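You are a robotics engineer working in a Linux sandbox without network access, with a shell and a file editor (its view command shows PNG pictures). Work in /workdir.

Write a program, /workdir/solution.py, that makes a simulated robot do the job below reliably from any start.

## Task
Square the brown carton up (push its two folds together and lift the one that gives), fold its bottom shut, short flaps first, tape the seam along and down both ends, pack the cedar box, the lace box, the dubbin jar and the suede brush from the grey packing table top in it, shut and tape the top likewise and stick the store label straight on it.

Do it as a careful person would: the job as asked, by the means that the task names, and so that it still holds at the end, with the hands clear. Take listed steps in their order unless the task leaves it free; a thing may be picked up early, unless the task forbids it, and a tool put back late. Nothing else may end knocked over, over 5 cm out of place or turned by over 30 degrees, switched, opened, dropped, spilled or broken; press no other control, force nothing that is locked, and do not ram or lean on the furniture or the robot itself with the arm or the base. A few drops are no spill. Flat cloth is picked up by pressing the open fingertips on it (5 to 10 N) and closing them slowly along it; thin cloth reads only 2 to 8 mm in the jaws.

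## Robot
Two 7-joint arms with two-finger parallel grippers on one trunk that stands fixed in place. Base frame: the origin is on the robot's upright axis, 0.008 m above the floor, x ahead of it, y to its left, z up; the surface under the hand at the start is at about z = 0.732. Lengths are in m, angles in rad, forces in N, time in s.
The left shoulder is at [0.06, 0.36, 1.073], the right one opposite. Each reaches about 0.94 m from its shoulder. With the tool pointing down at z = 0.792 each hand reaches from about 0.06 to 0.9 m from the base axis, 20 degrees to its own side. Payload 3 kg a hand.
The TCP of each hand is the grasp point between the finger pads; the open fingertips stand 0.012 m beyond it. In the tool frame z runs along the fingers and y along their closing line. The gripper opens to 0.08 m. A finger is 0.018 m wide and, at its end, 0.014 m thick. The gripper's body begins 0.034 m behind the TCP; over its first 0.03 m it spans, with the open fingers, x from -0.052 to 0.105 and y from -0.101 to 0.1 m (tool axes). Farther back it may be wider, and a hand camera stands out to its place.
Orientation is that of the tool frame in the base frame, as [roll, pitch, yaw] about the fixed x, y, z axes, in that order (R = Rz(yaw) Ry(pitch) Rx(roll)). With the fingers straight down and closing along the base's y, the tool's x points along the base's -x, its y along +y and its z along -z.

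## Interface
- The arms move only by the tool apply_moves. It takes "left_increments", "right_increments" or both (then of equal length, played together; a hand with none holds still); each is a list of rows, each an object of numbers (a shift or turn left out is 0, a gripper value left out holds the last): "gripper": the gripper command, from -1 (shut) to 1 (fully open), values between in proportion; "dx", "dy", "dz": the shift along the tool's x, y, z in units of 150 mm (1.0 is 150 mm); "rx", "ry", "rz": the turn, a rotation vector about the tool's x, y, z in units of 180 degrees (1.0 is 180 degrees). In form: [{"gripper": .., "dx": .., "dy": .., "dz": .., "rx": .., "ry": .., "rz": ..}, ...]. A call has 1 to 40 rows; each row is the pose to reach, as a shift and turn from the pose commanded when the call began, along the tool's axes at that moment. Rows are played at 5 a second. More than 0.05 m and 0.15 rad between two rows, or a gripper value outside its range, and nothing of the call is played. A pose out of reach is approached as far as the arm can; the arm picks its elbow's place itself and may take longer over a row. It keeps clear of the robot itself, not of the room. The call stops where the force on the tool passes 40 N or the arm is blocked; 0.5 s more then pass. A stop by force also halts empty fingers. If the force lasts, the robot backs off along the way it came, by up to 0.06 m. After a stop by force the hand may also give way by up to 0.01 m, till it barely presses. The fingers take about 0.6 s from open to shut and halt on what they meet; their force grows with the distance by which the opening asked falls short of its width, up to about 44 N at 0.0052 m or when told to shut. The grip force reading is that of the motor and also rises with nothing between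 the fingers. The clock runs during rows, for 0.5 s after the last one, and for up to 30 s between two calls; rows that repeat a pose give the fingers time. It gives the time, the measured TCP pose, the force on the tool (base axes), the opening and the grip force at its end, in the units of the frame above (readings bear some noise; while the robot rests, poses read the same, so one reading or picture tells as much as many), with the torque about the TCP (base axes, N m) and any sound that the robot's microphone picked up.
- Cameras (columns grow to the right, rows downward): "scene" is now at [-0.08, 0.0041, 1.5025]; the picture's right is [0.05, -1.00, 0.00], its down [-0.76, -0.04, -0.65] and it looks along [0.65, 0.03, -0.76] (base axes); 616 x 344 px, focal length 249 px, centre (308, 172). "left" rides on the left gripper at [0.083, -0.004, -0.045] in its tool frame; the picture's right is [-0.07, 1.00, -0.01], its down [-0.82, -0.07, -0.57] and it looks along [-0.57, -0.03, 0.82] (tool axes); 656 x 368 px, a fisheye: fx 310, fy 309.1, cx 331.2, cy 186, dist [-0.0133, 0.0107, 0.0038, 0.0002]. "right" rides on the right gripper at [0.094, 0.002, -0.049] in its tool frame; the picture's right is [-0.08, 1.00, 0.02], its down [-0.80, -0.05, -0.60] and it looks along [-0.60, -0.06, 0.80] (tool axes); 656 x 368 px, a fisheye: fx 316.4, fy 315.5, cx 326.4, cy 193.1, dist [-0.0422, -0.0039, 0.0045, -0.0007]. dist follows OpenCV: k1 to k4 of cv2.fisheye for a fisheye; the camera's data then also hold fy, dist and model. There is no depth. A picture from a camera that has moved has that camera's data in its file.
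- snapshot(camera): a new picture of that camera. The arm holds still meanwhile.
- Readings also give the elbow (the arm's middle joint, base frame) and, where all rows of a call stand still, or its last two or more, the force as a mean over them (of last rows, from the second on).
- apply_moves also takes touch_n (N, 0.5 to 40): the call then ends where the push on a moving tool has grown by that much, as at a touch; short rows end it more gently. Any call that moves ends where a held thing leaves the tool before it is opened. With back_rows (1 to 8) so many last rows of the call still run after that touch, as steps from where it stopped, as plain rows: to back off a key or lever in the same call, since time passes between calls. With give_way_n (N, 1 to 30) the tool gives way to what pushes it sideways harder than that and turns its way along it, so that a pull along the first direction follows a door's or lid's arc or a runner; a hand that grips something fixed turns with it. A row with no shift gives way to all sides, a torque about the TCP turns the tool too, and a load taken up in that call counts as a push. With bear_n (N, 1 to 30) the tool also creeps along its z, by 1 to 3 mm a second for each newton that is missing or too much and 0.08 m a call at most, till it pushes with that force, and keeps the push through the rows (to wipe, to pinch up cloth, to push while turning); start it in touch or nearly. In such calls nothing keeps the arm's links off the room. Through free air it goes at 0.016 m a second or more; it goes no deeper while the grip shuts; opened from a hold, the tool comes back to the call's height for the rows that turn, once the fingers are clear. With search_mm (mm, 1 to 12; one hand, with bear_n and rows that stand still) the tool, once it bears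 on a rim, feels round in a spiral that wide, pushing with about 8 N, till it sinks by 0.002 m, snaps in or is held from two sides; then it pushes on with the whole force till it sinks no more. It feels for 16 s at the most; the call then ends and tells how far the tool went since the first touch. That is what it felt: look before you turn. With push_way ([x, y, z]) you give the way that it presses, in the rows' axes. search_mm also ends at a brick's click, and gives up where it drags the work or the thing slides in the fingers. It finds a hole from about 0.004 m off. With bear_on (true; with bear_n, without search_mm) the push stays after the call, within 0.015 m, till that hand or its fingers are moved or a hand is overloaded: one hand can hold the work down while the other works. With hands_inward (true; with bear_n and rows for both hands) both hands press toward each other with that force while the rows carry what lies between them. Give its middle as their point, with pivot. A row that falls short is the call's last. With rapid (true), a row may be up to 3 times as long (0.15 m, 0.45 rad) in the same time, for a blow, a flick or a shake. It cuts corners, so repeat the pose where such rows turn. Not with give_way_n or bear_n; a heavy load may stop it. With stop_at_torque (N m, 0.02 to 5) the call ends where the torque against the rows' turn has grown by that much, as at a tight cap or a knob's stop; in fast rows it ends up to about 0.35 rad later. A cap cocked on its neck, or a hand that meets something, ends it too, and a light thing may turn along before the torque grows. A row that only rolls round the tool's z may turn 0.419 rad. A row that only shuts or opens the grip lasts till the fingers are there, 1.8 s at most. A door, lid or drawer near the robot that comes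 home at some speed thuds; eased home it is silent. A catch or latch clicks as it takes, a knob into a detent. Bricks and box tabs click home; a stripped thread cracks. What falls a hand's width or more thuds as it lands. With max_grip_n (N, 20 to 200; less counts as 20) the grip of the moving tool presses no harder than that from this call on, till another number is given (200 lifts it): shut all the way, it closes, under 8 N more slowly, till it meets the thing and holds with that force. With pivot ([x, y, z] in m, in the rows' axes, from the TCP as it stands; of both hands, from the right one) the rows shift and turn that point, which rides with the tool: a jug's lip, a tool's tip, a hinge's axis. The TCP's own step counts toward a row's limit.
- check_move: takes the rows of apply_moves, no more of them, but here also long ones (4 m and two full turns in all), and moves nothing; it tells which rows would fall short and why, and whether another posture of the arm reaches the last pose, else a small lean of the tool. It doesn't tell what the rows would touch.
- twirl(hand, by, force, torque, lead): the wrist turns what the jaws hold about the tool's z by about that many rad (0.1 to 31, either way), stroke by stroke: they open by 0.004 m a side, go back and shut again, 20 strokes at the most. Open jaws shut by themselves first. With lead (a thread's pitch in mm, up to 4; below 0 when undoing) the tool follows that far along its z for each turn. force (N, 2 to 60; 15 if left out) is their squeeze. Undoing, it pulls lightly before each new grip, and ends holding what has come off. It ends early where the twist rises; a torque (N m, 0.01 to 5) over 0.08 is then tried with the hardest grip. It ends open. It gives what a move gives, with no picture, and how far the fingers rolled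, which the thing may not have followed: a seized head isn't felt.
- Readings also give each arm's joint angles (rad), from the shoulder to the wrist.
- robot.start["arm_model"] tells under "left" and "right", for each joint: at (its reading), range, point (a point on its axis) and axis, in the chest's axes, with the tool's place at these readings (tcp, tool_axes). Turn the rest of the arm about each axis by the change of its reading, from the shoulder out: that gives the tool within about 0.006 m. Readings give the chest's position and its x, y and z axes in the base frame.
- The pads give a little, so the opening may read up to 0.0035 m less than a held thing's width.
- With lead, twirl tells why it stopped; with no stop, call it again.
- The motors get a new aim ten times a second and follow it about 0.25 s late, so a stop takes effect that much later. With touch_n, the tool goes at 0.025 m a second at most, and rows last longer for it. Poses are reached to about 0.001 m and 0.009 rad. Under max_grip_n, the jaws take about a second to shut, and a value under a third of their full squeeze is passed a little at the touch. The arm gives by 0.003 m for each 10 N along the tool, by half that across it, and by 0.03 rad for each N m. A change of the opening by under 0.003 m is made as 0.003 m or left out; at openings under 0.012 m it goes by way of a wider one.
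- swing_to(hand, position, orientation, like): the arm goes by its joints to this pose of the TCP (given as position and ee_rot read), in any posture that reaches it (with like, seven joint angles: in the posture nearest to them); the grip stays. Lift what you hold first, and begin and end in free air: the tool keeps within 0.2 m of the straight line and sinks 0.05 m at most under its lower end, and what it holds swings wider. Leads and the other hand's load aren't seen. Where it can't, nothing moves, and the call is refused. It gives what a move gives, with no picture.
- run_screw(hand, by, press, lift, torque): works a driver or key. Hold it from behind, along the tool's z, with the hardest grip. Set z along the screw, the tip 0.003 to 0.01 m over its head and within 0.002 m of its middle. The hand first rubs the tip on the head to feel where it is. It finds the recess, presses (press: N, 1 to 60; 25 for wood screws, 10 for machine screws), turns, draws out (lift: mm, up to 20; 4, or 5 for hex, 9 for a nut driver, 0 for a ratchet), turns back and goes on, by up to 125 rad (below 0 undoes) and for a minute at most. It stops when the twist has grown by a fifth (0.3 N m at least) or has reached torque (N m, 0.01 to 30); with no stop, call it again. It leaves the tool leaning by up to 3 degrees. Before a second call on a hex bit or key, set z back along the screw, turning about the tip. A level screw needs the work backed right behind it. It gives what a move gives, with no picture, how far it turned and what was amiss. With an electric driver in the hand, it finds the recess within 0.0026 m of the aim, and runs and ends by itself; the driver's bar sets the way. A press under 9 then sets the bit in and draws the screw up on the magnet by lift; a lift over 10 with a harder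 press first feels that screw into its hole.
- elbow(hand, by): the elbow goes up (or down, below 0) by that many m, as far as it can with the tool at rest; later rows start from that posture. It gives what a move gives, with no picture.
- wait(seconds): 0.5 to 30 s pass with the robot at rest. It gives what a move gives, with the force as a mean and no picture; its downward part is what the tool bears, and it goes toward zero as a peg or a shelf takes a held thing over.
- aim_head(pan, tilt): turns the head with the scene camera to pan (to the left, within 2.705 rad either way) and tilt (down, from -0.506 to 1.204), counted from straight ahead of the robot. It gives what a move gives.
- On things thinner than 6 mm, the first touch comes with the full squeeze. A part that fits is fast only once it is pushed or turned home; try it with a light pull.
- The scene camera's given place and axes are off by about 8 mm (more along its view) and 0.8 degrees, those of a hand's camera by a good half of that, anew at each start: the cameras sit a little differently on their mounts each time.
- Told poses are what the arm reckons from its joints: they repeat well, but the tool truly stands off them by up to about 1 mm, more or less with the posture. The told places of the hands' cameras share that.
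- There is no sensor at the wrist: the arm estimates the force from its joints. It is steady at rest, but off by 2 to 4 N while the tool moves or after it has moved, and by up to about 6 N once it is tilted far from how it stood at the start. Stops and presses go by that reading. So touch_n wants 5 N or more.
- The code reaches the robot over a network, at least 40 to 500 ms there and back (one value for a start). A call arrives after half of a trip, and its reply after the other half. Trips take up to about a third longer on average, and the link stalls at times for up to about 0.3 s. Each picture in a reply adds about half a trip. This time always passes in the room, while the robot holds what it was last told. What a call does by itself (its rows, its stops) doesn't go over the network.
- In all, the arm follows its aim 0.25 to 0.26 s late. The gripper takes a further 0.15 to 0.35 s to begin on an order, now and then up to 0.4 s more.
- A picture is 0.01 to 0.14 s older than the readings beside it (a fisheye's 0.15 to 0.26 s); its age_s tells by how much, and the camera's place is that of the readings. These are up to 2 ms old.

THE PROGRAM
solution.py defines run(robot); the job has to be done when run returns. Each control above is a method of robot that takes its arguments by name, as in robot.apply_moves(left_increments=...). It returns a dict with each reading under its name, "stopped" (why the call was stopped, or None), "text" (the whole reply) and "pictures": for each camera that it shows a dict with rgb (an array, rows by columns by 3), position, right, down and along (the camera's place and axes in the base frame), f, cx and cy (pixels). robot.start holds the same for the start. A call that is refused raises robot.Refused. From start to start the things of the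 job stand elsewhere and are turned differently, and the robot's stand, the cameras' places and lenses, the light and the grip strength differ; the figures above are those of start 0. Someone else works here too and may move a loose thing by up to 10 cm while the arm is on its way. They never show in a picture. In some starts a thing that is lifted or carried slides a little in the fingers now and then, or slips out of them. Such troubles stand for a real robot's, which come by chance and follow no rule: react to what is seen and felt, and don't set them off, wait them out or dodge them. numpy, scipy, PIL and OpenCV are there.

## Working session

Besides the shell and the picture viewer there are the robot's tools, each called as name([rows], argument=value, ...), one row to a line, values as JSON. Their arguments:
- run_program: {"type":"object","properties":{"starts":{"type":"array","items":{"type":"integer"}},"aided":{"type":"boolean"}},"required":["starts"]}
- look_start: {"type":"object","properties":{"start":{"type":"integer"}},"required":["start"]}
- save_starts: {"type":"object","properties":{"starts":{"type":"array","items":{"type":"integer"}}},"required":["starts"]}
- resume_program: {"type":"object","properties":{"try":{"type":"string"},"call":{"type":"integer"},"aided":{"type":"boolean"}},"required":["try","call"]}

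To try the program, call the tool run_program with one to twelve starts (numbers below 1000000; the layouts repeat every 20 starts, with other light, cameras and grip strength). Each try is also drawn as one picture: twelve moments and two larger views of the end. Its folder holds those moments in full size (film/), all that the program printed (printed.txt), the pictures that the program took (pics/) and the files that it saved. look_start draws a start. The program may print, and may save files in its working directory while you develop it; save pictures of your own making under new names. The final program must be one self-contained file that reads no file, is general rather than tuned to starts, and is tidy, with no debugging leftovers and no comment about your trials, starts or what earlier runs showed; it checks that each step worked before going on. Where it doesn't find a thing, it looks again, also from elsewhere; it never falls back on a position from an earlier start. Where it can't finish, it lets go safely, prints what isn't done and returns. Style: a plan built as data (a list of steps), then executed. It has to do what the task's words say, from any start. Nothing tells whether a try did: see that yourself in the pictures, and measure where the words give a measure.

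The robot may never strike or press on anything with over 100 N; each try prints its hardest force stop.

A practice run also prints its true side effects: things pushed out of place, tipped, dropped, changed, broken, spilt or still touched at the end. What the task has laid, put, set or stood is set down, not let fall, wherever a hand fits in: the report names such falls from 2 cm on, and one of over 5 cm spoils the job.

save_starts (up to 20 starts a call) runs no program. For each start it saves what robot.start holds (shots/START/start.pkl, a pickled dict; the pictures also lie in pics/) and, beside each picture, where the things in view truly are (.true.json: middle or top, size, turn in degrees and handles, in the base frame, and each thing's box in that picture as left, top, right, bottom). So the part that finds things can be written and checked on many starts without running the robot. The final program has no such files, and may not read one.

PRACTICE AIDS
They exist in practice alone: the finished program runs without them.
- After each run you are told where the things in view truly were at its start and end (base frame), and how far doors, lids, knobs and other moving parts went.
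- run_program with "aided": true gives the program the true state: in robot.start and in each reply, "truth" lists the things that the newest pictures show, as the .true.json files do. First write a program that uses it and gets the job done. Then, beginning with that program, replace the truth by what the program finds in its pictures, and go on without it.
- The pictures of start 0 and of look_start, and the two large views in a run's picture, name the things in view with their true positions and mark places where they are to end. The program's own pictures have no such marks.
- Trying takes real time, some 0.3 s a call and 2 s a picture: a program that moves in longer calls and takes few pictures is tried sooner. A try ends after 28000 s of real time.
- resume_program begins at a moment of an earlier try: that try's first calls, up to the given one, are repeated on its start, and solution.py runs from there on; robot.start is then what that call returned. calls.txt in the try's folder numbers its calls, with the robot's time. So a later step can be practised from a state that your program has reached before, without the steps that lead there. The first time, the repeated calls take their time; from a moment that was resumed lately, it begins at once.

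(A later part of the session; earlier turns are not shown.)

```bash
cd /workdir && ls && wc -l src/* && ls runs | tail -15
```

```text
build.py
data
dev
pics
runs
shots
solution.py
src
src_075
src_083
src_087
src_088
start0
    67 src/00_head.py
   177 src/10_geom.py
   166 src/20_arms.py
   198 src/30_poses.py
   196 src/40_camera.py
   180 src/45_shapes.py
   231 src/50_layout.py
   133 src/55_bench.py
   646 src/60_steps.py
    58 src/70_plan.py
  2052 total
094_start126
094_start127
095_start125
096_start128
096_start129
096_start130
096_start131
096_start132
096_start133
096_start134
096_start135
096_start136
096_start137
096_start138
096_start139
```

```bash
cd /workdir && cat src/60_steps.py
```

```text
# ---------------------------------------------------------------- the steps

def calibrate(bench, views, flat, height_doubt, spans):
    """Fit the flat carton's place and the cameras' errors to each other."""
    fit = fit_outline(views, lambda v: Place(v[:3], v[3]).put(KINDS['flat carton'].solids), flat.values,
                      [0.03, 0.03, height_doubt, 5], 'tan', spans=spans, loose=list(bench.cameras.values()))
    expect(fit.agreement > 0.6, 'the views of the flat carton do not agree')
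    return Place(fit.values[:3], fit.values[3])


def slot_depth(views, flat):
    """How clearly the slots between the upper flaps show where they would be, away from the fold that gives."""
    across = flat.world(lattice(np.arange(-0.047, -0.022, 0.002), [-0.11, -0.095, -0.08, 0.08, 0.095, 0.11], FLAT_THICKNESS))
    return sum(np.ptp(sample(view.contrast('white'), view.pixels(across)).mean(1)) for view in views)


def survey(bench):
    arms = bench.arms
    for wide in bench.overviews():
        flat = find('flat carton', wide, Place((0.6, 0, TABLE_HEIGHT), -90), (0.32, 0.5))
        if flat:
            break
    expect(flat, 'the flat carton is nowhere to be seen')
    facing, close = Place(flat.origin, heading(flat.origin)), []
    arms.both([Pose(facing(-0.04, 0.17 * side, 0.3), leaning(-side * facing.s, 5, side * facing.s)) for side in (1, -1)], hold=1)
    close += bench.look(*HANDS)
    arms.both([Pose(facing(-0.1, 0.135 * side, 0.27), pointing(-Z, -facing.e)) for side in (1, -1)], hold=1)
    close += bench.look(*HANDS)
    flat = calibrate(bench, wide + close, flat, 0.015, (0.03, 0.02, 0.012, 0.006, 0.003))
    flat = max(flat, flat.shifted(turn=180), key=lambda place: slot_depth(close, place))

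    feeling = fingertip(flat(z=FLAT_THICKNESS), pointing(-Z, -facing.e), 0)
    arms.both((feeling.moved(0.12 * Z), watching('right', flat)))
    arms.move('left', feeling.moved(0.012 * Z), step=0.02)
    expect(arms.move('left', feeling.moved(-0.012 * Z), step=0.002, touch_n=6), 'the carton is not felt where it is seen')
    arms.bear('left', 8)
    height = arms.pose('left').p[2] - TIP - FLAT_THICKNESS - 0.002
    bench.rise('left')
    flat = calibrate(bench, wide + close, Place([*flat.origin[:2], height], flat.yaw), 0.0001, (0.006, 0.003, 0.002))

    table = find('table', wide, Place((0.4, 0, height), 0), (0.25, 0.4))
    expect(table, "the table's edges are not seen")
    bench.things, bench.carton = {'table': table}, Carton(flat, 'lying', FLAT_ANGLE)
    for name, e, s in (('blue store box', 0.6, 0.4), ('green store box', 0.6, -0.4), ('leaflet', 0.47, 0)):
        place = find(name, wide, table.shifted(e, s), (0.2, 0.25))
        expect(place, f'the {name} is not seen')
        bench.things[name] = place
    for name in ('tape gun', 'label', *GOODS):
        expect(bench.find(name, wide + close) or bench.seek(name, HANDS), f'the {name} is nowhere to be seen')


def pick_up(bench, hand, name, hold, heights, widths, force):
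    """Take a thing at the pose hold(place), looking at it from each of the heights on the way down."""
    arms = bench.arms
    for _ in range(4):
        pose = hold(bench.hover(hand, name, hold, heights))
        arms.move(hand, pose.moved(0.035 * Z))
        if not arms.move(hand, pose, step=0.005, touch_n=12):
            if widths[0] < arms.shut(hand, force) < widths[1]:
                return pose
            arms.release(hand, pose.width)
        bench.rise(hand)
    raise Trouble(f'the fingers do not get hold of the {name}')


def take(bench, name, grip):
    """Pick one of the goods up with the left hand; grip(place) tells the turn and lean of the hand."""
    width = GOODS[name].size[1]
    widths = (width - 0.008, width + 0.004)

    def hold(place):
        pose = gripping(name, place, *grip(place))
        expect(ease('left', pose, bench.solids_round(name)) > -0.003, f'the hand has no room at the {name}')
        return pose

    bench.arms.move('right', lookout('right'))
    pose = pick_up(bench, 'left', name, hold, (0.12, 0.05), widths, 20)
    bench.arms.holds['left'] = Hold(widths[0], lambda: (bench.rise('left'), set_down(bench, 'left', pose)))


def set_down(bench, hand, pose, height=0.25):
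    """Carry what a hand holds to a pose on the table, coming from that height, and let go."""
    arms = bench.arms
    arms.move(hand, within_reach(hand, pose.moved(height * Z).jaws(0)), pose.moved(0.015 * Z).jaws(0), step=0.03)
    arms.move(hand, pose.jaws(0), step=0.002, touch_n=9)
    arms.release(hand, pose.width)
    bench.rise(hand)


def carry(bench, name, spot, grip):
    height = 0.065 if bench.carton.stance == 'lying' else 0.22
    take(bench, name, lambda place: grip)
    bench.arms.move('left', within_reach('left', bench.arms.aim['left'].moved(height * Z)), step=0.025)
    set_down(bench, 'left', gripping(name, spot, *grip), height)


def stroke(bench, hand, start, end):
    """Move the fingertips from one pose to another while they bear on what is under them."""
    bench.descend(hand, start.moved(0.012 * Z), hold=2)
    bench.arms.move(hand, start.moved(0.001 * Z), step=0.003)
    bench.arms.move(hand, *[start.moved(0.001 * Z)] * 6, end.moved(0.001 * Z), step=0.006, bear_n=7 if hand == 'left' else 10)
    bench.rise(hand)


def drag(bench, name, spot, turn):
    place = bench.hover('left', name, lambda place: dragging(name, place, turn), (0.12, 0.05))
    stroke(bench, 'left', dragging(name, place, turn), dragging(name, spot, turn))


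def move_aside(bench, names, room):
    """Bring one of these goods to a better spot, if there is any. Tells whether there was."""
    things = bench.things

    def grips(name, margin):
        return functools.partial(possible_grips, name, solids=bench.solids_round(name), margin=margin)

    carries = ((carry, name, choose_parking(things, name, bench.solids_round(name), room, bench.work, margin))
               for margin in (0.012, 0.003) for name in names)
    drags = ((drag, name, choose_drag('left', name, things[name], bench.solids_round(name), grips(name, 0.015)))
             for name in names if not grips(name, 0.003)(things[name]))
    for move, name, way in itertools.chain(carries, drags):
        if way:
            move(bench, name, *way)
            bench.find_again('left', name, way[0])
            return True
    return False


def make_room(bench):
    things = bench.things
    bench.work = choose_work_place(things)
    bench.squaring = choose_squaring_place(things, bench.carton.place, bench.work)
    room = room_needed(bench.carton.place, bench.squaring, bench.work)
    for _ in range(3 * len(GOODS)):
        if not move_aside(bench, [name for name in GOODS if not can_stay(things, name, room, bench.work)], room):
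            break


def slide_carton(bench):
    """Two fingertips press on the flat carton and slide it to where there is room at both folds."""
    arms, goal, flat = bench.arms, bench.squaring, bench.see_carton().place
    for _ in range(7):
        if flat.distance(goal) < 0.008 and abs(wrap(flat.yaw - goal.yaw)) < 3:
            return
        path = [place for place in sliding_path(flat, goal, 13) if abs(wrap(place.yaw - flat.yaw)) < 62]
        hold = sliding_hold(path)
        arms.both(sliding(flat, hold, 0.08), sliding(flat, hold, 0.012))
        arms.both(sliding(flat, hold, 0.001), step=0.003)
        arms.both(*[sliding(place, hold, 0.001) for place in path[:1] * 6 + path], step=0.012, turn=0.05, hold=1, bear_n=8)
        bench.rise(*HANDS)
        flat = bench.see_carton({'place': path[-1]}, {}).place
    raise Trouble('the flat carton does not slide into place')


def square_up(bench):
    """Push the folds together, lift the one that gives, and bend the creases past square so that the carton stays open."""
    arms, tube = bench.arms, lying_place(bench.work)
    carton = bench.see_carton({'angle': FLAT_ANGLE}, {'angle': 25}, {'angle': 55}, {'angle': 66, 'place': tube})
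    start, bite = (FLAT_ANGLE, next(bench.bites)) if carton.angle < 4.5 else (carton.angle, -0.001)
    flat, end = carton.place.shifted(SHORT * (1 - cos(start)) / 2), tube.shifted(0.035)
    squeeze = np.interp(start, [2, 13, 45], [0.01, 0.009, 0.002])
    arms.both(prising(flat, start, -0.03, 0.14), prising(flat, start, -0.022, 0.03))
    arms.both(prising(flat, start, -0.02, 0.005), step=0.005)
    arms.both(prising(flat, start, -0.014, 0, bite), prising(flat, start, squeeze, 0, bite), step=0.002, hold=1)
    stages = [stage for stage in ((6, 0.011), (13, 0.009), (20, 0.006), (28, 0.004)) if stage[0] > start]
    arms.both(*[prising(flat, *stage, 0, bite) for stage in [(start, squeeze), *stages]], step=0.005, hold=2)
    if (arms.force('right') - arms.force('left')) @ flat.e / 2 > 15:
        arms.both(prising(flat, start, squeeze, 0, bite), prising(flat, start, -0.02, 0.002), step=0.005)
        raise Trouble('the fold does not give')
    arms.both(prising(flat, max(start, 45), 0.003), *[overbending(flat, *stage) for stage in OVERBENDING], step=0.008, hold=1)
    arms.both(*[overbending(flat.toward(end, share), *CARRYING) for share in np.linspace(0, 1, 10)], step=0.01, turn=0.05)
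    arms.both(*[overbending(end, *stage) for stage in EASING], step=0.008)
    arms.both([arms.aim[hand].moved(0.01 * Z + out * end.e) for hand, out in zip(HANDS, (-0.02, 0.065))], step=0.008)
    bench.rise(*HANDS)
    carton = bench.see_carton({'angle': 66, 'place': tube}, {})
    expect(carton.angle > 48, 'the carton does not stay open')
    expect(carton.place.distance(tube) < 0.05 and abs(wrap(carton.place.yaw - tube.yaw)) < 20, 'the carton slipped')


def stand_on_top(bench):
    """Stand the open carton up by one of its bottom flaps."""
    arms, stand = bench.arms, bench.work.shifted(turn=CROSSWISE)
    standing = {'stance': 'on flaps', 'angle': 69, 'place': stand}
    carton = bench.see_carton({}, standing)
    if carton.stance == 'lying':
        tube, height = carton.place, SHORT * sin(carton.angle) + BOARD
        pinch = upending(tube, height, 0, 0, width=0.04)
        arms.move('left', lookout('left', 0.1, -0.15))
        arms.move('right', Pose(pinch.p + 0.09 * Z - 0.05 * tube.s, rot(-tube.e, 35) @ pinch.R, 0.04), pinch.moved(-0.042 * tube.s))
        arms.move('right', pinch, step=0.012)
        arms.pinch_flap('right')
        arms.move('right', *[upending(tube.toward(stand, angle / 90), height, angle, 0.012 + 0.055 * ramp(angle, 0, 40))
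                             for angle in range(0, 91, 10)], upending(stand, height, 90, 0.012), step=0.015)
        arms.move('right', upending(stand, height, 90, 0), step=0.003, hold=1)
        arms.release('right', 0.04)
        arms.move('right', upending(stand, height, 90, 0.02, 0.04), upending(stand.shifted(s=-0.01), height, 90, 0.04, 0.04))
        expect(bench.see_carton(standing, {}).stance == 'on flaps', 'the carton does not stand')


def crease_bottom_short_flaps(bench):
    arms, rim = bench.arms, bench.see_carton().rim
    arms.both(on_bottom_short_flaps(rim, 0, 0.04, 0.08), on_bottom_short_flaps(rim, 0, 0.015))
    arms.both(*[on_bottom_short_flaps(rim, angle) for angle in (*range(0, 120, 15), 119, 119, *range(105, 29, -15))], step=0.01)
    arms.both(on_bottom_short_flaps(rim, 0, 0.02), on_bottom_short_flaps(rim, 0, 0.04, 0.08))
    carton = bench.see_carton({'angle': 87, 'flaps': SHORTS_IN}, {'angle': 75, 'flaps': SHORTS_IN})
    expect(carton.angle > 81, 'the short flaps do not hold the carton square')


def turn_lengthwise(bench):
    """Carry the standing carton to the work place by a long flap."""
    arms, start = bench.arms, bench.see_carton({}, {'place': bench.work}).place

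    def pinch(place, up, width):
        return Pose(place(0, -(SHORT + BOARD) / 2, RIM_ON_FLAPS + FLAP - 0.02 + up), pointing(-Z, place.e), width)

    arms.move('right', pinch(start, 0.08, 0.04), pinch(start, 0.04, 0.04))
    arms.move('right', pinch(start, 0, 0.04), step=0.012)
    arms.pinch_flap('right')
    arms.move('right', *[pinch(start.toward(bench.work, share), 0.015, 0) for share in np.linspace(0, 1, 8)], step=0.015, turn=0.1)
    arms.move('right', pinch(bench.work, 0, 0), step=0.003, hold=1)
    arms.release('right', 0.03)
    arms.shift('right', 0.07 * Z)
    expect_at_work_place(bench, bench.see_carton({'place': bench.work, 'flaps': SHORTS_IN}))


def expect_at_work_place(bench, carton):
    off, askew = carton.place.distance(bench.work), abs(wrap(carton.place.yaw - bench.work.yaw))
    expect(off < 0.025 and askew < 8, 'the carton is not at the work place')


def crease_top_short_flaps(bench):
    creased = {'flaps': SPREAD_SHORTS_IN}
    arms, rim = bench.arms, bench.see_carton({}, creased).rim
    arms.both(on_top_short_flaps(rim, 0, 0.02, 0.1), on_top_short_flaps(rim, 0, 0.018))
    arms.both(*[on_top_short_flaps(rim, angle) for angle in (0, 10, 20, *range(30, 120, 15), 119, 119, 90, 65, 45)], step=0.01)
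    arms.both(on_top_short_flaps(rim, 45, up=0.1))
    expect(min(bench.see_carton(creased, {}).flaps[1::2]) > 45, 'a short flap springs back too far')


def fold_long_flaps(bench):
    """The left hand keeps the short flaps down till the first long flap is over them, then folds the second."""
    arms, carton = bench.arms, bench.see_carton({}, {'flaps': HALF_SHUT})
    rim, empty = carton.rim, carton.stance == 'on flaps'
    angles = [-10, 0, 12, 24, 36, 48] if empty else [-80, -60, -45, -30, -15, 0, 15, 30, 48]

    def on_flap_at(hand, angle, up=0.0):
        return on_long_flap(rim, hand, angle, up, by_edge=empty)

    arms.both((holding_short_flaps(rim, 0.12), on_flap_at('right', angles[0], 0.06 if empty else 0.14)),
              (holding_short_flaps(rim, 0.06), on_flap_at('right', angles[0], 0.015 if empty else 0.03)))
    arms.move('left', holding_short_flaps(rim, 0), step=0.01, hold=1)
    arms.move('right', *[on_flap_at('right', angle) for angle in angles[1:]], step=0.008, hold=1)
    arms.move('left', holding_short_flaps(rim, 0.115), holding_short_flaps(rim, 0.13).moved(0.08 * rim.s), step=0.02)
    arms.move('right', *[on_flap_at('right', angle) for angle in (57, 68, 79, 90)], on_flap_at('right', 90, -0.003), step=0.008, hold=1)
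    arms.bear('right', 14)
    arms.move('left', on_flap_at('left', angles[0], 0.05 if empty else 0.12), on_flap_at('left', angles[0], 0.015 if empty else 0.03))
    arms.move('left', *[on_flap_at('left', angle) for angle in (*angles[1:], 60, 75, 90)], on_flap_at('left', 90, -0.004), step=0.01, hold=3)
    arms.both(*[[on_flap_at(hand, angle) for hand in HANDS] for angle in (75, 60, 45, 30, 15)], step=0.012)
    arms.both([on_flap_at(hand, 0, 0.03) for hand in HANDS])
    arms.settle(*HANDS)
    expect(min(bench.see_carton({'flaps': HALF_SHUT}, {}).flaps[::2]) > 25, 'a long flap springs back too far')


def fetch_gun(bench):
    """Take the gun by its handle, with a finger braced against the roll, and rear it up. Returns how it sits in the fingers."""
    arms, things = bench.arms, bench.things
    feeder = solids_of(things, ['label'])

    def seat_at(place):
< truncated lines 270-374 >
...gun(bench, fallen, *grips(fallen, way, 0.004)[0], home, way)
        else:
            clear = choose_drag('right', 'fallen gun', fallen, solids,
                                lambda spot: on_table(bench.things['table'], spot.origin) > 0.07 and grips(spot, way, 0.015))
            expect(clear, 'the hand has no room at the fallen tape gun')
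            stroke(bench, 'right', dragging('fallen gun', fallen, clear[1]), dragging('fallen gun', *clear))
    raise Trouble('the tape gun does not lie as it should')


def roll_tape(bench, face, seat):
    """Roll the tape up the far end, along the seam and down the near end, while the left hand holds the flaps shut."""
    arms, r, end, opening = bench.arms, ROLLER_RADIUS, LONG / 2 + BOARD, bench.arms.width('right')

    def roll(*stages, **options):
        """Tells how far the roller then stands off its aim (along, up)."""
        arms.move('right', *[taping(face, *stage, seat) for stage in stages], **options)
        expect(arms.width('right') < opening + 0.003, 'the gun is caught and twists in the fingers')
        log('ROLL', stages[-1][2], 'aim', (np.array(stages[-1][:2]) * 1000).round(1), 'give', ((face.local(gun_in_hand(arms.pose('right'), seat, GUN_ROLLER))[::2] - stages[-1][:2]) * 1000).round(1))  # DEV
        return face.local(gun_in_hand(arms.pose('right'), seat, GUN_ROLLER))[::2] - stages[-1][:2]

    def press(touch, way, pitch, newtons, give):
        """Press the roller on where it is to touch, judging the force by the arm's give (m per N). Tells how deep it is aimed."""
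        def lag(depth):
            off = roll((*np.add(touch, np.multiply(way, depth)), pitch), step=0.004, hold=1)
            expect(abs(off @ way[::-1]) < 0.005, 'the roller is forced off its line')
            return -off @ way

        free, depth = lag(-0.01), 0.001
        push = (lag(depth) - free) / give
        for _ in range(3):
            depth += (newtons - push) * give + 0.001 * (push < 2)
            push = (lag(depth) - free) / give
            grip_gives = arms.width('right') > opening + 0.0006
            if push > 0.8 * newtons or grip_gives:
                break
        return depth

    over_seam = taping(face, end - 0.01, r + 0.008, 88, seat)
    arms.move('right', over_seam.moved(0.135 * Z - 0.17 * face.s))
    expect(lower_gun(arms, over_seam) < 0.002, 'the gun has slid in the fingers')
    roll((end + r + 0.02, r + 0.012, 88), (end + r + 0.014, -0.055, 88), step=0.02)
    bench.look('right', 'scene')  # DEV
    depth = press((end + r, -0.055), (-1, 0), 88, 8.5, 0.0011)
    roll((end + r - depth, -0.003, 88), (end + r - 0.003, 0.008, 88), (end + 0.005, r + 0.012, 88), step=0.007)
    depth = press((end - 0.009, r), (0, -1), 88, 13, 0.0003)
    roll((0.02, r - depth, 88), step=0.01, hold=1)
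    arms.shift('left', 0.03 * Z, step=0.01)
    arms.shift('left', 0.2 * face.s + 0.05 * Z)
    arms.settle('left')
    roll((-0.045, r - depth, 80), (0.002 - end, r - depth, 72), (-end - 0.01, r + 0.004 - depth, 70), step=0.01)
    seat = (seat[0] + depth - 0.004, seat[1])
    roll(*[(-end - r - 0.008, r, pitch) for pitch in range(70, 17, -13)], step=0.02)
    arms.move('left', pressing(face, 0.05, 0.2, 0.07, 0.06), pressing(face, 0.05, 0, 0.07, 0.06), pressing(face, 0.05, 0, 0.025, 0.06))
    arms.move('left', pressing(face, 0.05, 0, 0, 0.06), step=0.005)
    arms.bear('left', 18)
    roll((-end - r - 0.012, -0.006, 18), step=0.008)
    depth = press((-end - r, -0.006), (1, 0), 18, 8.5, 0.0005)
    roll((depth + 0.001 - end - r, -0.05, 18), step=0.007, hold=1)
    roll((-end - r - 0.012, -0.05, 18), (-end - r - 0.012, -0.01, 25), (-end - r - 0.012, 0.04, 40), step=0.015)
    arms.shift('left', 0.04 * Z, step=0.015)
    arms.settle('left')
    arms.move('left', watching('left', bench.carton.place))
    roll((-0.08, 0.06, 60), (0.05, 0.07, 80))
    bench.look('right', 'scene')  # DEV
    return seat


def tape_seen(views, face, points):
    """The share of points along the seam where the colour differs from that of the board on both sides."""
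    across = np.linspace([-0.046, -0.017, 0.032], [-0.032, 0.017, 0.046], 8)
    differences = []
    for view in views:
        pixels = view.pixels(face.world(np.reshape(points, (-1, 1, 1, 3)) + across[..., None] * Y))
        colours = np.log(np.median([sample(channel, pixels) for channel in cv2.split(view.rgb)], axis=2))
        differences.append(np.linalg.norm(np.diff(colours), axis=0).min(1) * view.shows(pixels).all((1, 2)))
    log('TAPE', np.max(differences, axis=0).round(2))  # DEV
    return np.mean(np.max(differences, axis=0) > 0.13)


def tape_seam(bench):
    if bench.gun_place:
        recover_gun(bench)
    arms, face = bench.arms, bench.see_carton({'flaps': HALF_SHUT}, {'flaps': SHUT}).face
    arms.both((holding_long_flaps(face, 0.1, JAW_LIMIT), lookout('right', 0.12, 0.1)))
    arms.move('left', holding_long_flaps(face, 0.06, JAW_LIMIT))
    arms.move('left', *[holding_long_flaps(face, up, width) for up, width in ((0.02, 0.08), (0.014, 0.065), (0.01, 0.05), (0.006, 0.035))], step=0.008)
    arms.move('left', holding_long_flaps(face, -0.003, 0.035), step=0.003)
    arms.bear('left', 18)
    seat = fetch_gun(bench)
    arms.shift('right', 0.1 * Z)
    return_gun(bench, roll_tape(bench, face, seat))
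    face = bench.see_carton({'flaps': SHUT}).face
    arms.both([within_reach(hand, Pose(face(0.135 * side, 0.06 * side, 0.08), pointing(-Z, side * (face.e + 0.25 * face.s))))
               for hand, side in SIDE.items()], hold=1)
    views = bench.look(*HANDS)
    expect(tape_seen(views, face, patch(LONG - 0.02, 0, 0, count=(17, 1))) > 0.9, 'the seam is not taped all along')
    for view, side in zip(views, (1, -1)):
        down_end = [(side * (LONG / 2 + BOARD), 0, -down) for down in (0.012, 0.02, 0.028, 0.036)]
        expect(tape_seen([view], face, down_end) > 0.9, 'the tape does not run down both ends')


def turn_over(bench):
    """Turn the carton end over end between both hands, a quarter turn at a time."""
    arms, squeeze = bench.arms, 0.0055
    carton = bench.see_carton({}, {'stance': 'on end', 'flaps': SHUT})
    quarters = [(0, 0.025, (0, 0.003), 'on end', SHUT), (90, 0.088, (0.002, 0), 'upright', OPEN)]
    quarters = quarters[('on flaps', 'on end', 'upright').index(carton.stance):]
    for start, below, _, _, _ in quarters[:1]:
        arms.both(clamping(carton.place, start, below, -0.04, 0.12))
    for start, below, lifts, stance, flaps in quarters:
        place = bench.carton.place
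        arms.both(clamping(place, start, below, -0.015, lifts[0]), step=0.03)
        arms.both(clamping(place, start, below, squeeze, lifts[0]), step=0.003, hold=1)
        path = [clamping(place.toward(bench.work, turn / 90), start + turn, below, squeeze, 0.015) for turn in range(0, 91, 10)]
        arms.both(*path, step=0.02, turn=0.1, hold=1)
        arms.both(clamping(bench.work, start + 90, below, squeeze, lifts[1]), step=0.003, hold=2)
        expect((arms.force('left') - arms.force('right')) @ bench.work.s / 2 > 3, 'the carton slipped from between the hands')
        arms.both(clamping(bench.work, start + 90, below, -0.015, lifts[1]), step=0.005)
        bench.carton = Carton(bench.work, stance, 90, flaps)
        if stance == 'upright':
            arms.both(clamping(bench.work, 180, below, -0.025, 0.02), clamping(bench.work, 180, below, -0.08, 0.18))
    expect(bench.see_carton({}, {'stance': 'on end', 'flaps': SHUT}).stance == 'upright', 'the carton is not upright')


def spread_long_flaps(bench):
    arms, rim = bench.arms, bench.see_carton({}, {'flaps': SPREAD}).rim
    arms.both(spreading(rim, 0, 0.16), spreading(rim, 0, 0.1))
    arms.both(*[spreading(rim, angle) for angle in (*range(0, 106, 15), *range(105, 29, -15))], step=0.012)
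    bench.rise(*HANDS)
    expect(max(bench.see_carton({'flaps': SPREAD}, {}).flaps[::2]) < -40, 'a long flap does not stay out of the way')


def stow(bench, name):
    """Set what the left hand holds down in the carton."""
    arms, (roll, tilt, e, s, up), width = bench.arms, GOODS[name].stow, GOODS[name].size[1]
    bench.rise('left')
    if bench.carton.place.local(arms.aim['left'].p)[1] < 0.1:
        arms.move('left', watching('left', bench.carton.place))
    place = bench.see_carton(hands=['right']).place

    def inside(share, above):
        return reaching_in(place, roll * share, tilt, e * share, s, up + above)

    arms.move('left', inside(0, 0.25 - up), inside(0, 0.16 - up))
    try:
        arms.move('left', inside(0, 0.015), step=0.012)
        try:
            arms.move('left', *[inside(share, 0.015 * (1 - share ** 2)) for share in (0.25, 0.5, 0.75, 1)], step=0.005, turn=0.06, hold=1)
            arms.release('left', width + 0.004, width + 0.008, width + 0.014)
            arms.move('left', inside(1, 0.025), inside(0.66, 0.03), inside(0.33, 0.03), step=0.01, turn=0.08)
        finally:
            arms.move('left', inside(0, 0.03), step=0.01, turn=0.08)
    finally:
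        arms.move('left', inside(0, 0.22 - up), step=0.02)


def seen_in_carton(bench, name):
    """Whether a patch of a thing's colour stands out against the carton's floor."""
    place = bench.carton.place
    bench.rise('left', height=0.25)
    bench.arms.move('left', Pose(place(0, -0.005, 0.25), pointing(-Z, place.s), JAW_LIMIT), hold=1)
    view, = bench.look('left')
    pixels = view.pixels(place.world(patch(LONG - 0.04, SHORT - 0.05, 0.04, count=(60, 33))))
    colour, light = (sample(view.contrast(tint), pixels) for tint in (KINDS[name].tint, 'white'))
    log('PACKED', name, (np.percentile(colour, 97) - np.percentile(colour, 30)) / np.percentile(light, 30))  # DEV
    return np.percentile(colour, 97) - np.percentile(colour, 30) > 0.8 * np.percentile(light, 30)


def pack(bench, name):
    things, work = bench.things, bench.carton.place

    def grip(place):
        return easiest_grip(name, place, round_open_carton(things, name, work))

    for _ in range(3):
        if grip(things[name])[1] > 0.001 or not move_aside(bench, [name], work.world(working_needs()[1])):
            break
    take(bench, name, lambda place: grip(place)[:1])
    try:
        stow(bench, name)
    except Slipped:
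        if bench.seek(name, HANDS):
            raise
    expect(seen_in_carton(bench, name), f'the {name} is not seen in the carton')
    del things[name]


def peel_label(bench):
    """Pinch the label by a corner of its free end and peel it off the feeder."""
    arms = bench.arms
    label = bench.hover('right', 'label', lambda place: Pose(place(0.02), pointing(-Z, place.e)), [0.2])
    solids = solids_of(bench.things, [name for name in FIXTURES if name != 'label']) + bench.carton.solids
    pinch = max(((1, 0), (1, 20), (1, 40), (-1, 0), (-1, 20)),
                key=lambda pinch: min(0.008, *(ease('right', peeling(label, *pinch, out, 0, 0.02), solids) for out in (0, 0.034))))

    def corner(*stages, **options):
        arms.move('right', *[peeling(label, *pinch, *stage) for stage in stages], **options)

    corner((0.034, 0.1, 0.02), (0.034, 0.02, 0.02))
    corner((0.034, 0.003, 0.02), (0.019, -0.003, 0.02), (0.004, -0.003, 0.02), (0, -0.003, 0.02), (0, 0, 0.014), step=0.004, hold=2)
    corner((0.002, 0.008, 0), step=0.003, hold=4)
    corner((-0.006, 0.033, 0), (-0.006, 0.07, 0), step=0.005)
    bench.label_pinch, arms.holds['right'] = pinch, Hold(0, lambda: None)      # a peeled label cannot be put back
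    corner((-0.006, 0.14, 0), step=0.015)


def see_label(bench, spot):
    """The place of the label near a spot, as seen from straight above; None if it is not there."""
    bench.arms.move('left', Pose(spot(-0.04, 0, 0.14), pointing(-Z, -spot.e), JAW_LIMIT), hold=1)
    views = bench.look('left')
    marks = [('grey', 1, border(LABEL_LENGTH - 0.006, LABEL_WIDTH - 0.005, 0)), ('grey', -1, border(LABEL_LENGTH + 0.012, LABEL_WIDTH + 0.012, 0))]
    place, score = search(views, marks, spot, (0.03, 0.03), range(-30, 31, 3), 0.002)
    fit = fit_outline(views, lambda v: Place(v[:3], v[3]).put([block(LABEL_LENGTH, LABEL_WIDTH, 0.0005)]), place.values,
                      [0.01, 0.01, 0.005, 5], 'paper', spans=(0.004, 0.003, 0.002))
    log('LABEL', score, fit.agreement, spot.local(fit.values[:3]), fit.values[3] - spot.yaw, 'true', spot.local(TL()['centre']), wrap(TL()['yaw'] - 90 - spot.yaw, 180), TL()['foot_top_z'])  # DEV
    return Place(fit.values[:3], fit.values[3]) if score > 0.3 else None


def lay_label(bench):
    """Hold the label over the carton, square it with the seam by sight, and tack its free end down."""
    arms, face = bench.arms, bench.see_carton().face
    if not arms.holds['right']:
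        arms.move('right', lookout('right', 0.12, 0.1))
        if bench.label_spot and see_label(bench, bench.label_spot):
            return
        arms.move('left', watching('left', bench.carton.place))
        peel_label(bench)
    (side, slant), fixtures = bench.label_pinch, solids_of(bench.things, FIXTURES)

    def margin(spot):
        return min(0.015, *(ease('right', laying_label(spot, side, slant, 0.021, 0, 0.01, dip), fixtures) for dip in (3, -8)))

    def lay(*stage, dip=3, **options):
        arms.move('right', laying_label(aim, side, slant, *stage, dip=dip), **options)

    bench.label_spot = spot = aim = max((face.shifted(e, LABEL_OFF_SEAM) for e in (0, -0.025, 0.025, -0.05, 0.05)), key=margin)
    lay(0.11, 0, 0.1, step=0.03, turn=0.12)
    for _ in range(2):
        lay(0.03, 0, dip=-8, step=0.015, hold=2)
        label = see_label(bench, spot.shifted(z=0.03))
        if not label and arms.width('right') < 0.0001:
            arms.release('right', 0.014)
        expect(label, 'the label is not seen in the fingers')
        aim = Place(spot(*label.local(aim.origin)[:2]), aim.yaw + spot.yaw - label.yaw)
    lay(0.021, 0, step=0.004)
    arms.shift('left', 0.14 * spot.s)
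    arms.move('left', pressing(spot, 0.032 * side, 0.116, 0.1), pressing(spot, 0.032 * side, 0.007, 0.028))
    arms.move('left', pressing(spot, 0.032 * side, 0.007, -0.004), step=0.004, hold=2)
    arms.holds['right'] = None
    lay(0.021, 0.014, hold=3)
    lay(0.021, 0.014, 0.02, step=0.004)
    lay(0.05, 0.014, 0.03, step=0.008)
    lay(0.1, 0.014, 0.1)
    arms.move('left', pressing(spot, 0.032 * side, 0.007, 0.03), step=0.005)


def press_label(bench):
    """Press the label on from the end that is tacked down."""
    arms, spot, side = bench.arms, bench.label_spot, bench.label_pinch[0]
    arms.move('left', pressing(spot, 0.032 * side, 0, 0.04))
    arms.move('left', *[pressing(spot, e * side, 0, up) for e in (0.01, -0.012, -0.034) for up in (0.023, -0.004, -0.004, -0.004, 0.023)],
              step=0.005)
    bench.rise(*HANDS)
    arms.move('right', lookout('right'))
    label = see_label(bench, spot)
    expect(label and abs(label.yaw - spot.yaw) < 4, 'the label does not lie straight on the carton')


def withdraw(bench):
    bench.rise(*HANDS)
    bench.arms.both([lookout(hand) for hand in HANDS])
```

```bash
cd /workdir && sed -n 262,378p src/60_steps.py; cat src/70_plan.py
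```

```text
def fetch_gun(bench):
    """Take the gun by its handle, with a finger braced against the roll, and rear it up. Returns how it sits in the fingers."""
    arms, things = bench.arms, bench.things
    feeder = solids_of(things, ['label'])

    def seat_at(place):
        gap = min(clearance(rearing_gun(spot.shifted(e), 0).world(hand_points(0.05)), feeder)
                  for spot in (place, bench.gun_place or place) for e in (-0.017, 0.004))
        return GUN_SEAT if gap > 0.006 else HIGH_GUN_SEAT

    def behind_roll(place):
        return rearing_gun(place.shifted(-0.017), 0, seat_at(place)).jaws(0.05)

    pick_up(bench, 'right', 'tape gun', behind_roll, (0.2, 0.1), (0.015, 0.03), 200)
    seat, place = seat_at(things['tape gun']), things['tape gun'].shifted(0.004)
    bench.gun_place = bench.gun_place or things['tape gun']
    arms.release('right', 0.027)
    arms.move('right', rearing_gun(place, 0, seat), step=0.003)
    arms.shut('right')
    arms.holds['right'] = Hold(0.015, lambda: (bench.rise('right', height=0.44), return_gun(bench, seat)))
    arms.move('right', *[rearing_gun(place, share, seat) for share in np.linspace(0.1, 1, 10)], step=0.015, turn=0.1)
    return seat


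def lower_gun(arms, pose):
    """Bring the hanging gun down to a pose from above. Tells by how much it meets something too early, as when it has slid."""
    arms.move('right', pose.moved(0.135 * Z), hold=1)
    touched = arms.move('right', pose, step=0.005, touch_n=8)
    return arms.pose('right').p[2] - pose.p[2] if touched else 0


def return_gun(bench, seat):
    arms, place = bench.arms, bench.gun_place
    early = lower_gun(arms, rearing_gun(place, 1, seat))
    seat = (seat[0] - (early + 0.003) * (early > 0.002), seat[1])
    arms.move('right', *[rearing_gun(place, share, seat) for share in np.linspace(1, 0.02, 11)], step=0.012, turn=0.1)
    arms.move('right', rearing_gun(place, 0, seat), step=0.002, touch_n=10)
    arms.release('right', 0.05)
    bench.things['tape gun'], bench.gun_place = place, None
    arms.shift('right', -0.01 * place.e)
    bench.rise('right')


def see_fallen_gun(bench):
    """The place of a fallen gun's roll, and the gun's proper place too if it lies right side up."""
    views = sum(bench.overviews(['right']), [])
    place = bench.find('tape gun', views, kind='gun on edge') or bench.find('tape gun', views, kind='fallen gun')
    log('FALLEN', [TRUE.get('red tape gun', {}).get(k) for k in ('centre', 'yaw', 'tilt')])  # DEV
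    expect(place, 'the tape gun is nowhere to be seen')
    return place, bench.find('tape gun', views, near=place)


def tip_gun_flat(bench, place):
    """Feel whether the fallen gun stands on edge, and if so tip it toward where there is room. Tells whether it stood."""
    arms, solids, shape = bench.arms, bench.solids_round('tape gun'), wireframe(KINDS['fallen gun'].solids)
    above = dragging('fallen gun', place, dragging_turn('right', 'fallen gun', place, solids)).moved(0.014 * Z)
    bench.descend('right', above.moved(0.065 * Z))
    standing = arms.move('right', above, step=0.004, touch_n=7)
    if standing:
        aside = max((0.08, -0.08), key=lambda s: clearance(place.shifted(s=s).world(shape), solids))
        stroke(bench, 'right', arms.pose('right'), arms.pose('right').moved(aside * place.s))
    bench.rise('right')
    return standing


def swing_gun(bench, place, side, lean, home, way):
    """Lift the fallen gun by the end of its handle till it swings to hang, and lay it at home: as it lay (way 1) or turned over."""
    arms = bench.arms

    def follow(*poses):
        arms.move('right', *[within_reach('right', pose) for pose in poses], step=0.015)

    def at_home(*stage, **options):
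        return at_handle_end(home, way * side, *stage, **options)

    grip = at_handle_end(place, side, lean)
    bench.descend('right', grip.moved(0.05 * Z))
    arms.move('right', grip, step=0.005, touch_n=10)
    expect(0.015 < arms.shut('right') < 0.027, 'the fingers do not get hold of the tape gun')
    follow(*[at_handle_end(place, side, lean * cos(angle), -0.071 - 0.1 * cos(angle), 0.027 + 0.425 * sin(angle))
             for angle in range(15, 91, 15)], at_home(25, -0.03, 0.45), at_home(25, -0.03, 0.32))
    arms.shift('right', -0.08 * Z, step=0.003, touch_n=7)
    length = home.local(arms.pose('right').p)[2]
    follow(*[at_home(max(25 - 1.3 * angle, -30), -0.03 - length * sin(angle), length * cos(angle)) for angle in range(10, 51, 10)],
           at_home(-30, -0.22, 0.12), at_home(-20, up=0.06))
    arms.move('right', at_home(-20, up=0.033), step=0.004, touch_n=10)
    arms.release('right', 0.05)
    bench.rise('right')


def recover_gun(bench):
    """Bring a gun that has slipped from the fingers back to about its place, right side up."""
    home = bench.gun_place.shifted(0.036, GUN_HANDLE_Y)
    solids = bench.solids_round('tape gun') + bench.things['label'].put([block(LABEL_LENGTH, LABEL_WIDTH, FEEDER_HEIGHT)])

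    def grips(place, way, margin):
        sides = [side for side in (-1, 1) if ease('right', at_handle_end(home, way * side, 0, 0, 0.3), solids) > 0]
        return [(side, lean) for lean in (0, -20, 20, -35, 35) for side in sides
                if ease('right', at_handle_end(place, side, lean), solids) > margin]

    for _ in range(7):
        fallen, proper = see_fallen_gun(bench)
        if not proper:
            if tip_gun_flat(bench, fallen):
                continue
            fallen, proper = see_fallen_gun(bench)
        if proper and proper.distance(bench.gun_place) < 0.04 and abs(wrap(proper.yaw - home.yaw)) < 20:
            return
        way = 1 if proper else -1
        if grips(fallen, way, 0.004):
            swing_gun(bench, fallen, *grips(fallen, way, 0.004)[0], home, way)
        else:
            clear = choose_drag('right', 'fallen gun', fallen, solids,
                                lambda spot: on_table(bench.things['table'], spot.origin) > 0.07 and grips(spot, way, 0.015))
            expect(clear, 'the hand has no room at the fallen tape gun')
# ---------------------------------------------------------------- the plan

Step = namedtuple('Step', 'what do arguments', defaults=[()])
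PLAN = [
    Step('find the things', survey),
    Step('make room on the table', make_room),
    Step('slide the flat carton clear', slide_carton),
    Step('square the carton up', square_up),
    Step('stand it bottom up', stand_on_top),
    Step('fold the short bottom flaps', crease_bottom_short_flaps),
    Step('turn the seam toward the robot', turn_lengthwise),
    Step('fold the long bottom flaps', fold_long_flaps),
    Step('tape the bottom', tape_seam),
    Step('turn the carton over', turn_over),
    Step('bend the long top flaps out', spread_long_flaps),
    *(Step(f'pack the {name}', pack, [name]) for name in GOODS),
    Step('fold the short top flaps', crease_top_short_flaps),
    Step('fold the long top flaps', fold_long_flaps),
    Step('tape the top', tape_seam),
    Step('lay the label on', lay_label),
    Step('press the label down', press_label),
    Step('take the hands away', withdraw),
]


def let_go(bench):
    """Take the empty hands clear, then put back what is held. Tells whether all of that worked."""
    arms, worked = bench.arms, True
    empty = [hand for hand in HANDS if not arms.holds[hand]]
    moves = (arms.put_back, arms.back_off, functools.partial(bench.rise, height=0.35), bench.park)
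    for move, hand in (*itertools.product(moves, empty), *itertools.product(moves, set(HANDS) - set(empty))):
        try:
            move(hand)
        except Trouble as trouble:
            print(f'While freeing the {hand} hand: {trouble}')
            worked = False
    return worked


def attempt(bench, step):
    for _ in range(6):
        try:
            step.do(bench, *step.arguments)
            return True
        except Trouble as trouble:
            print(f'Trying to {step.what}: {trouble}')
        if not any(let_go(bench) for _ in range(4)):
            break
    return False


def run(robot):
    bench = Bench(robot)
    for number, step in enumerate(PLAN):
        if not attempt(bench, step):
            print('Not done:', '; '.join(left.what for left in PLAN[number:]))
            return
    print('The carton is packed, taped and labelled.')
```

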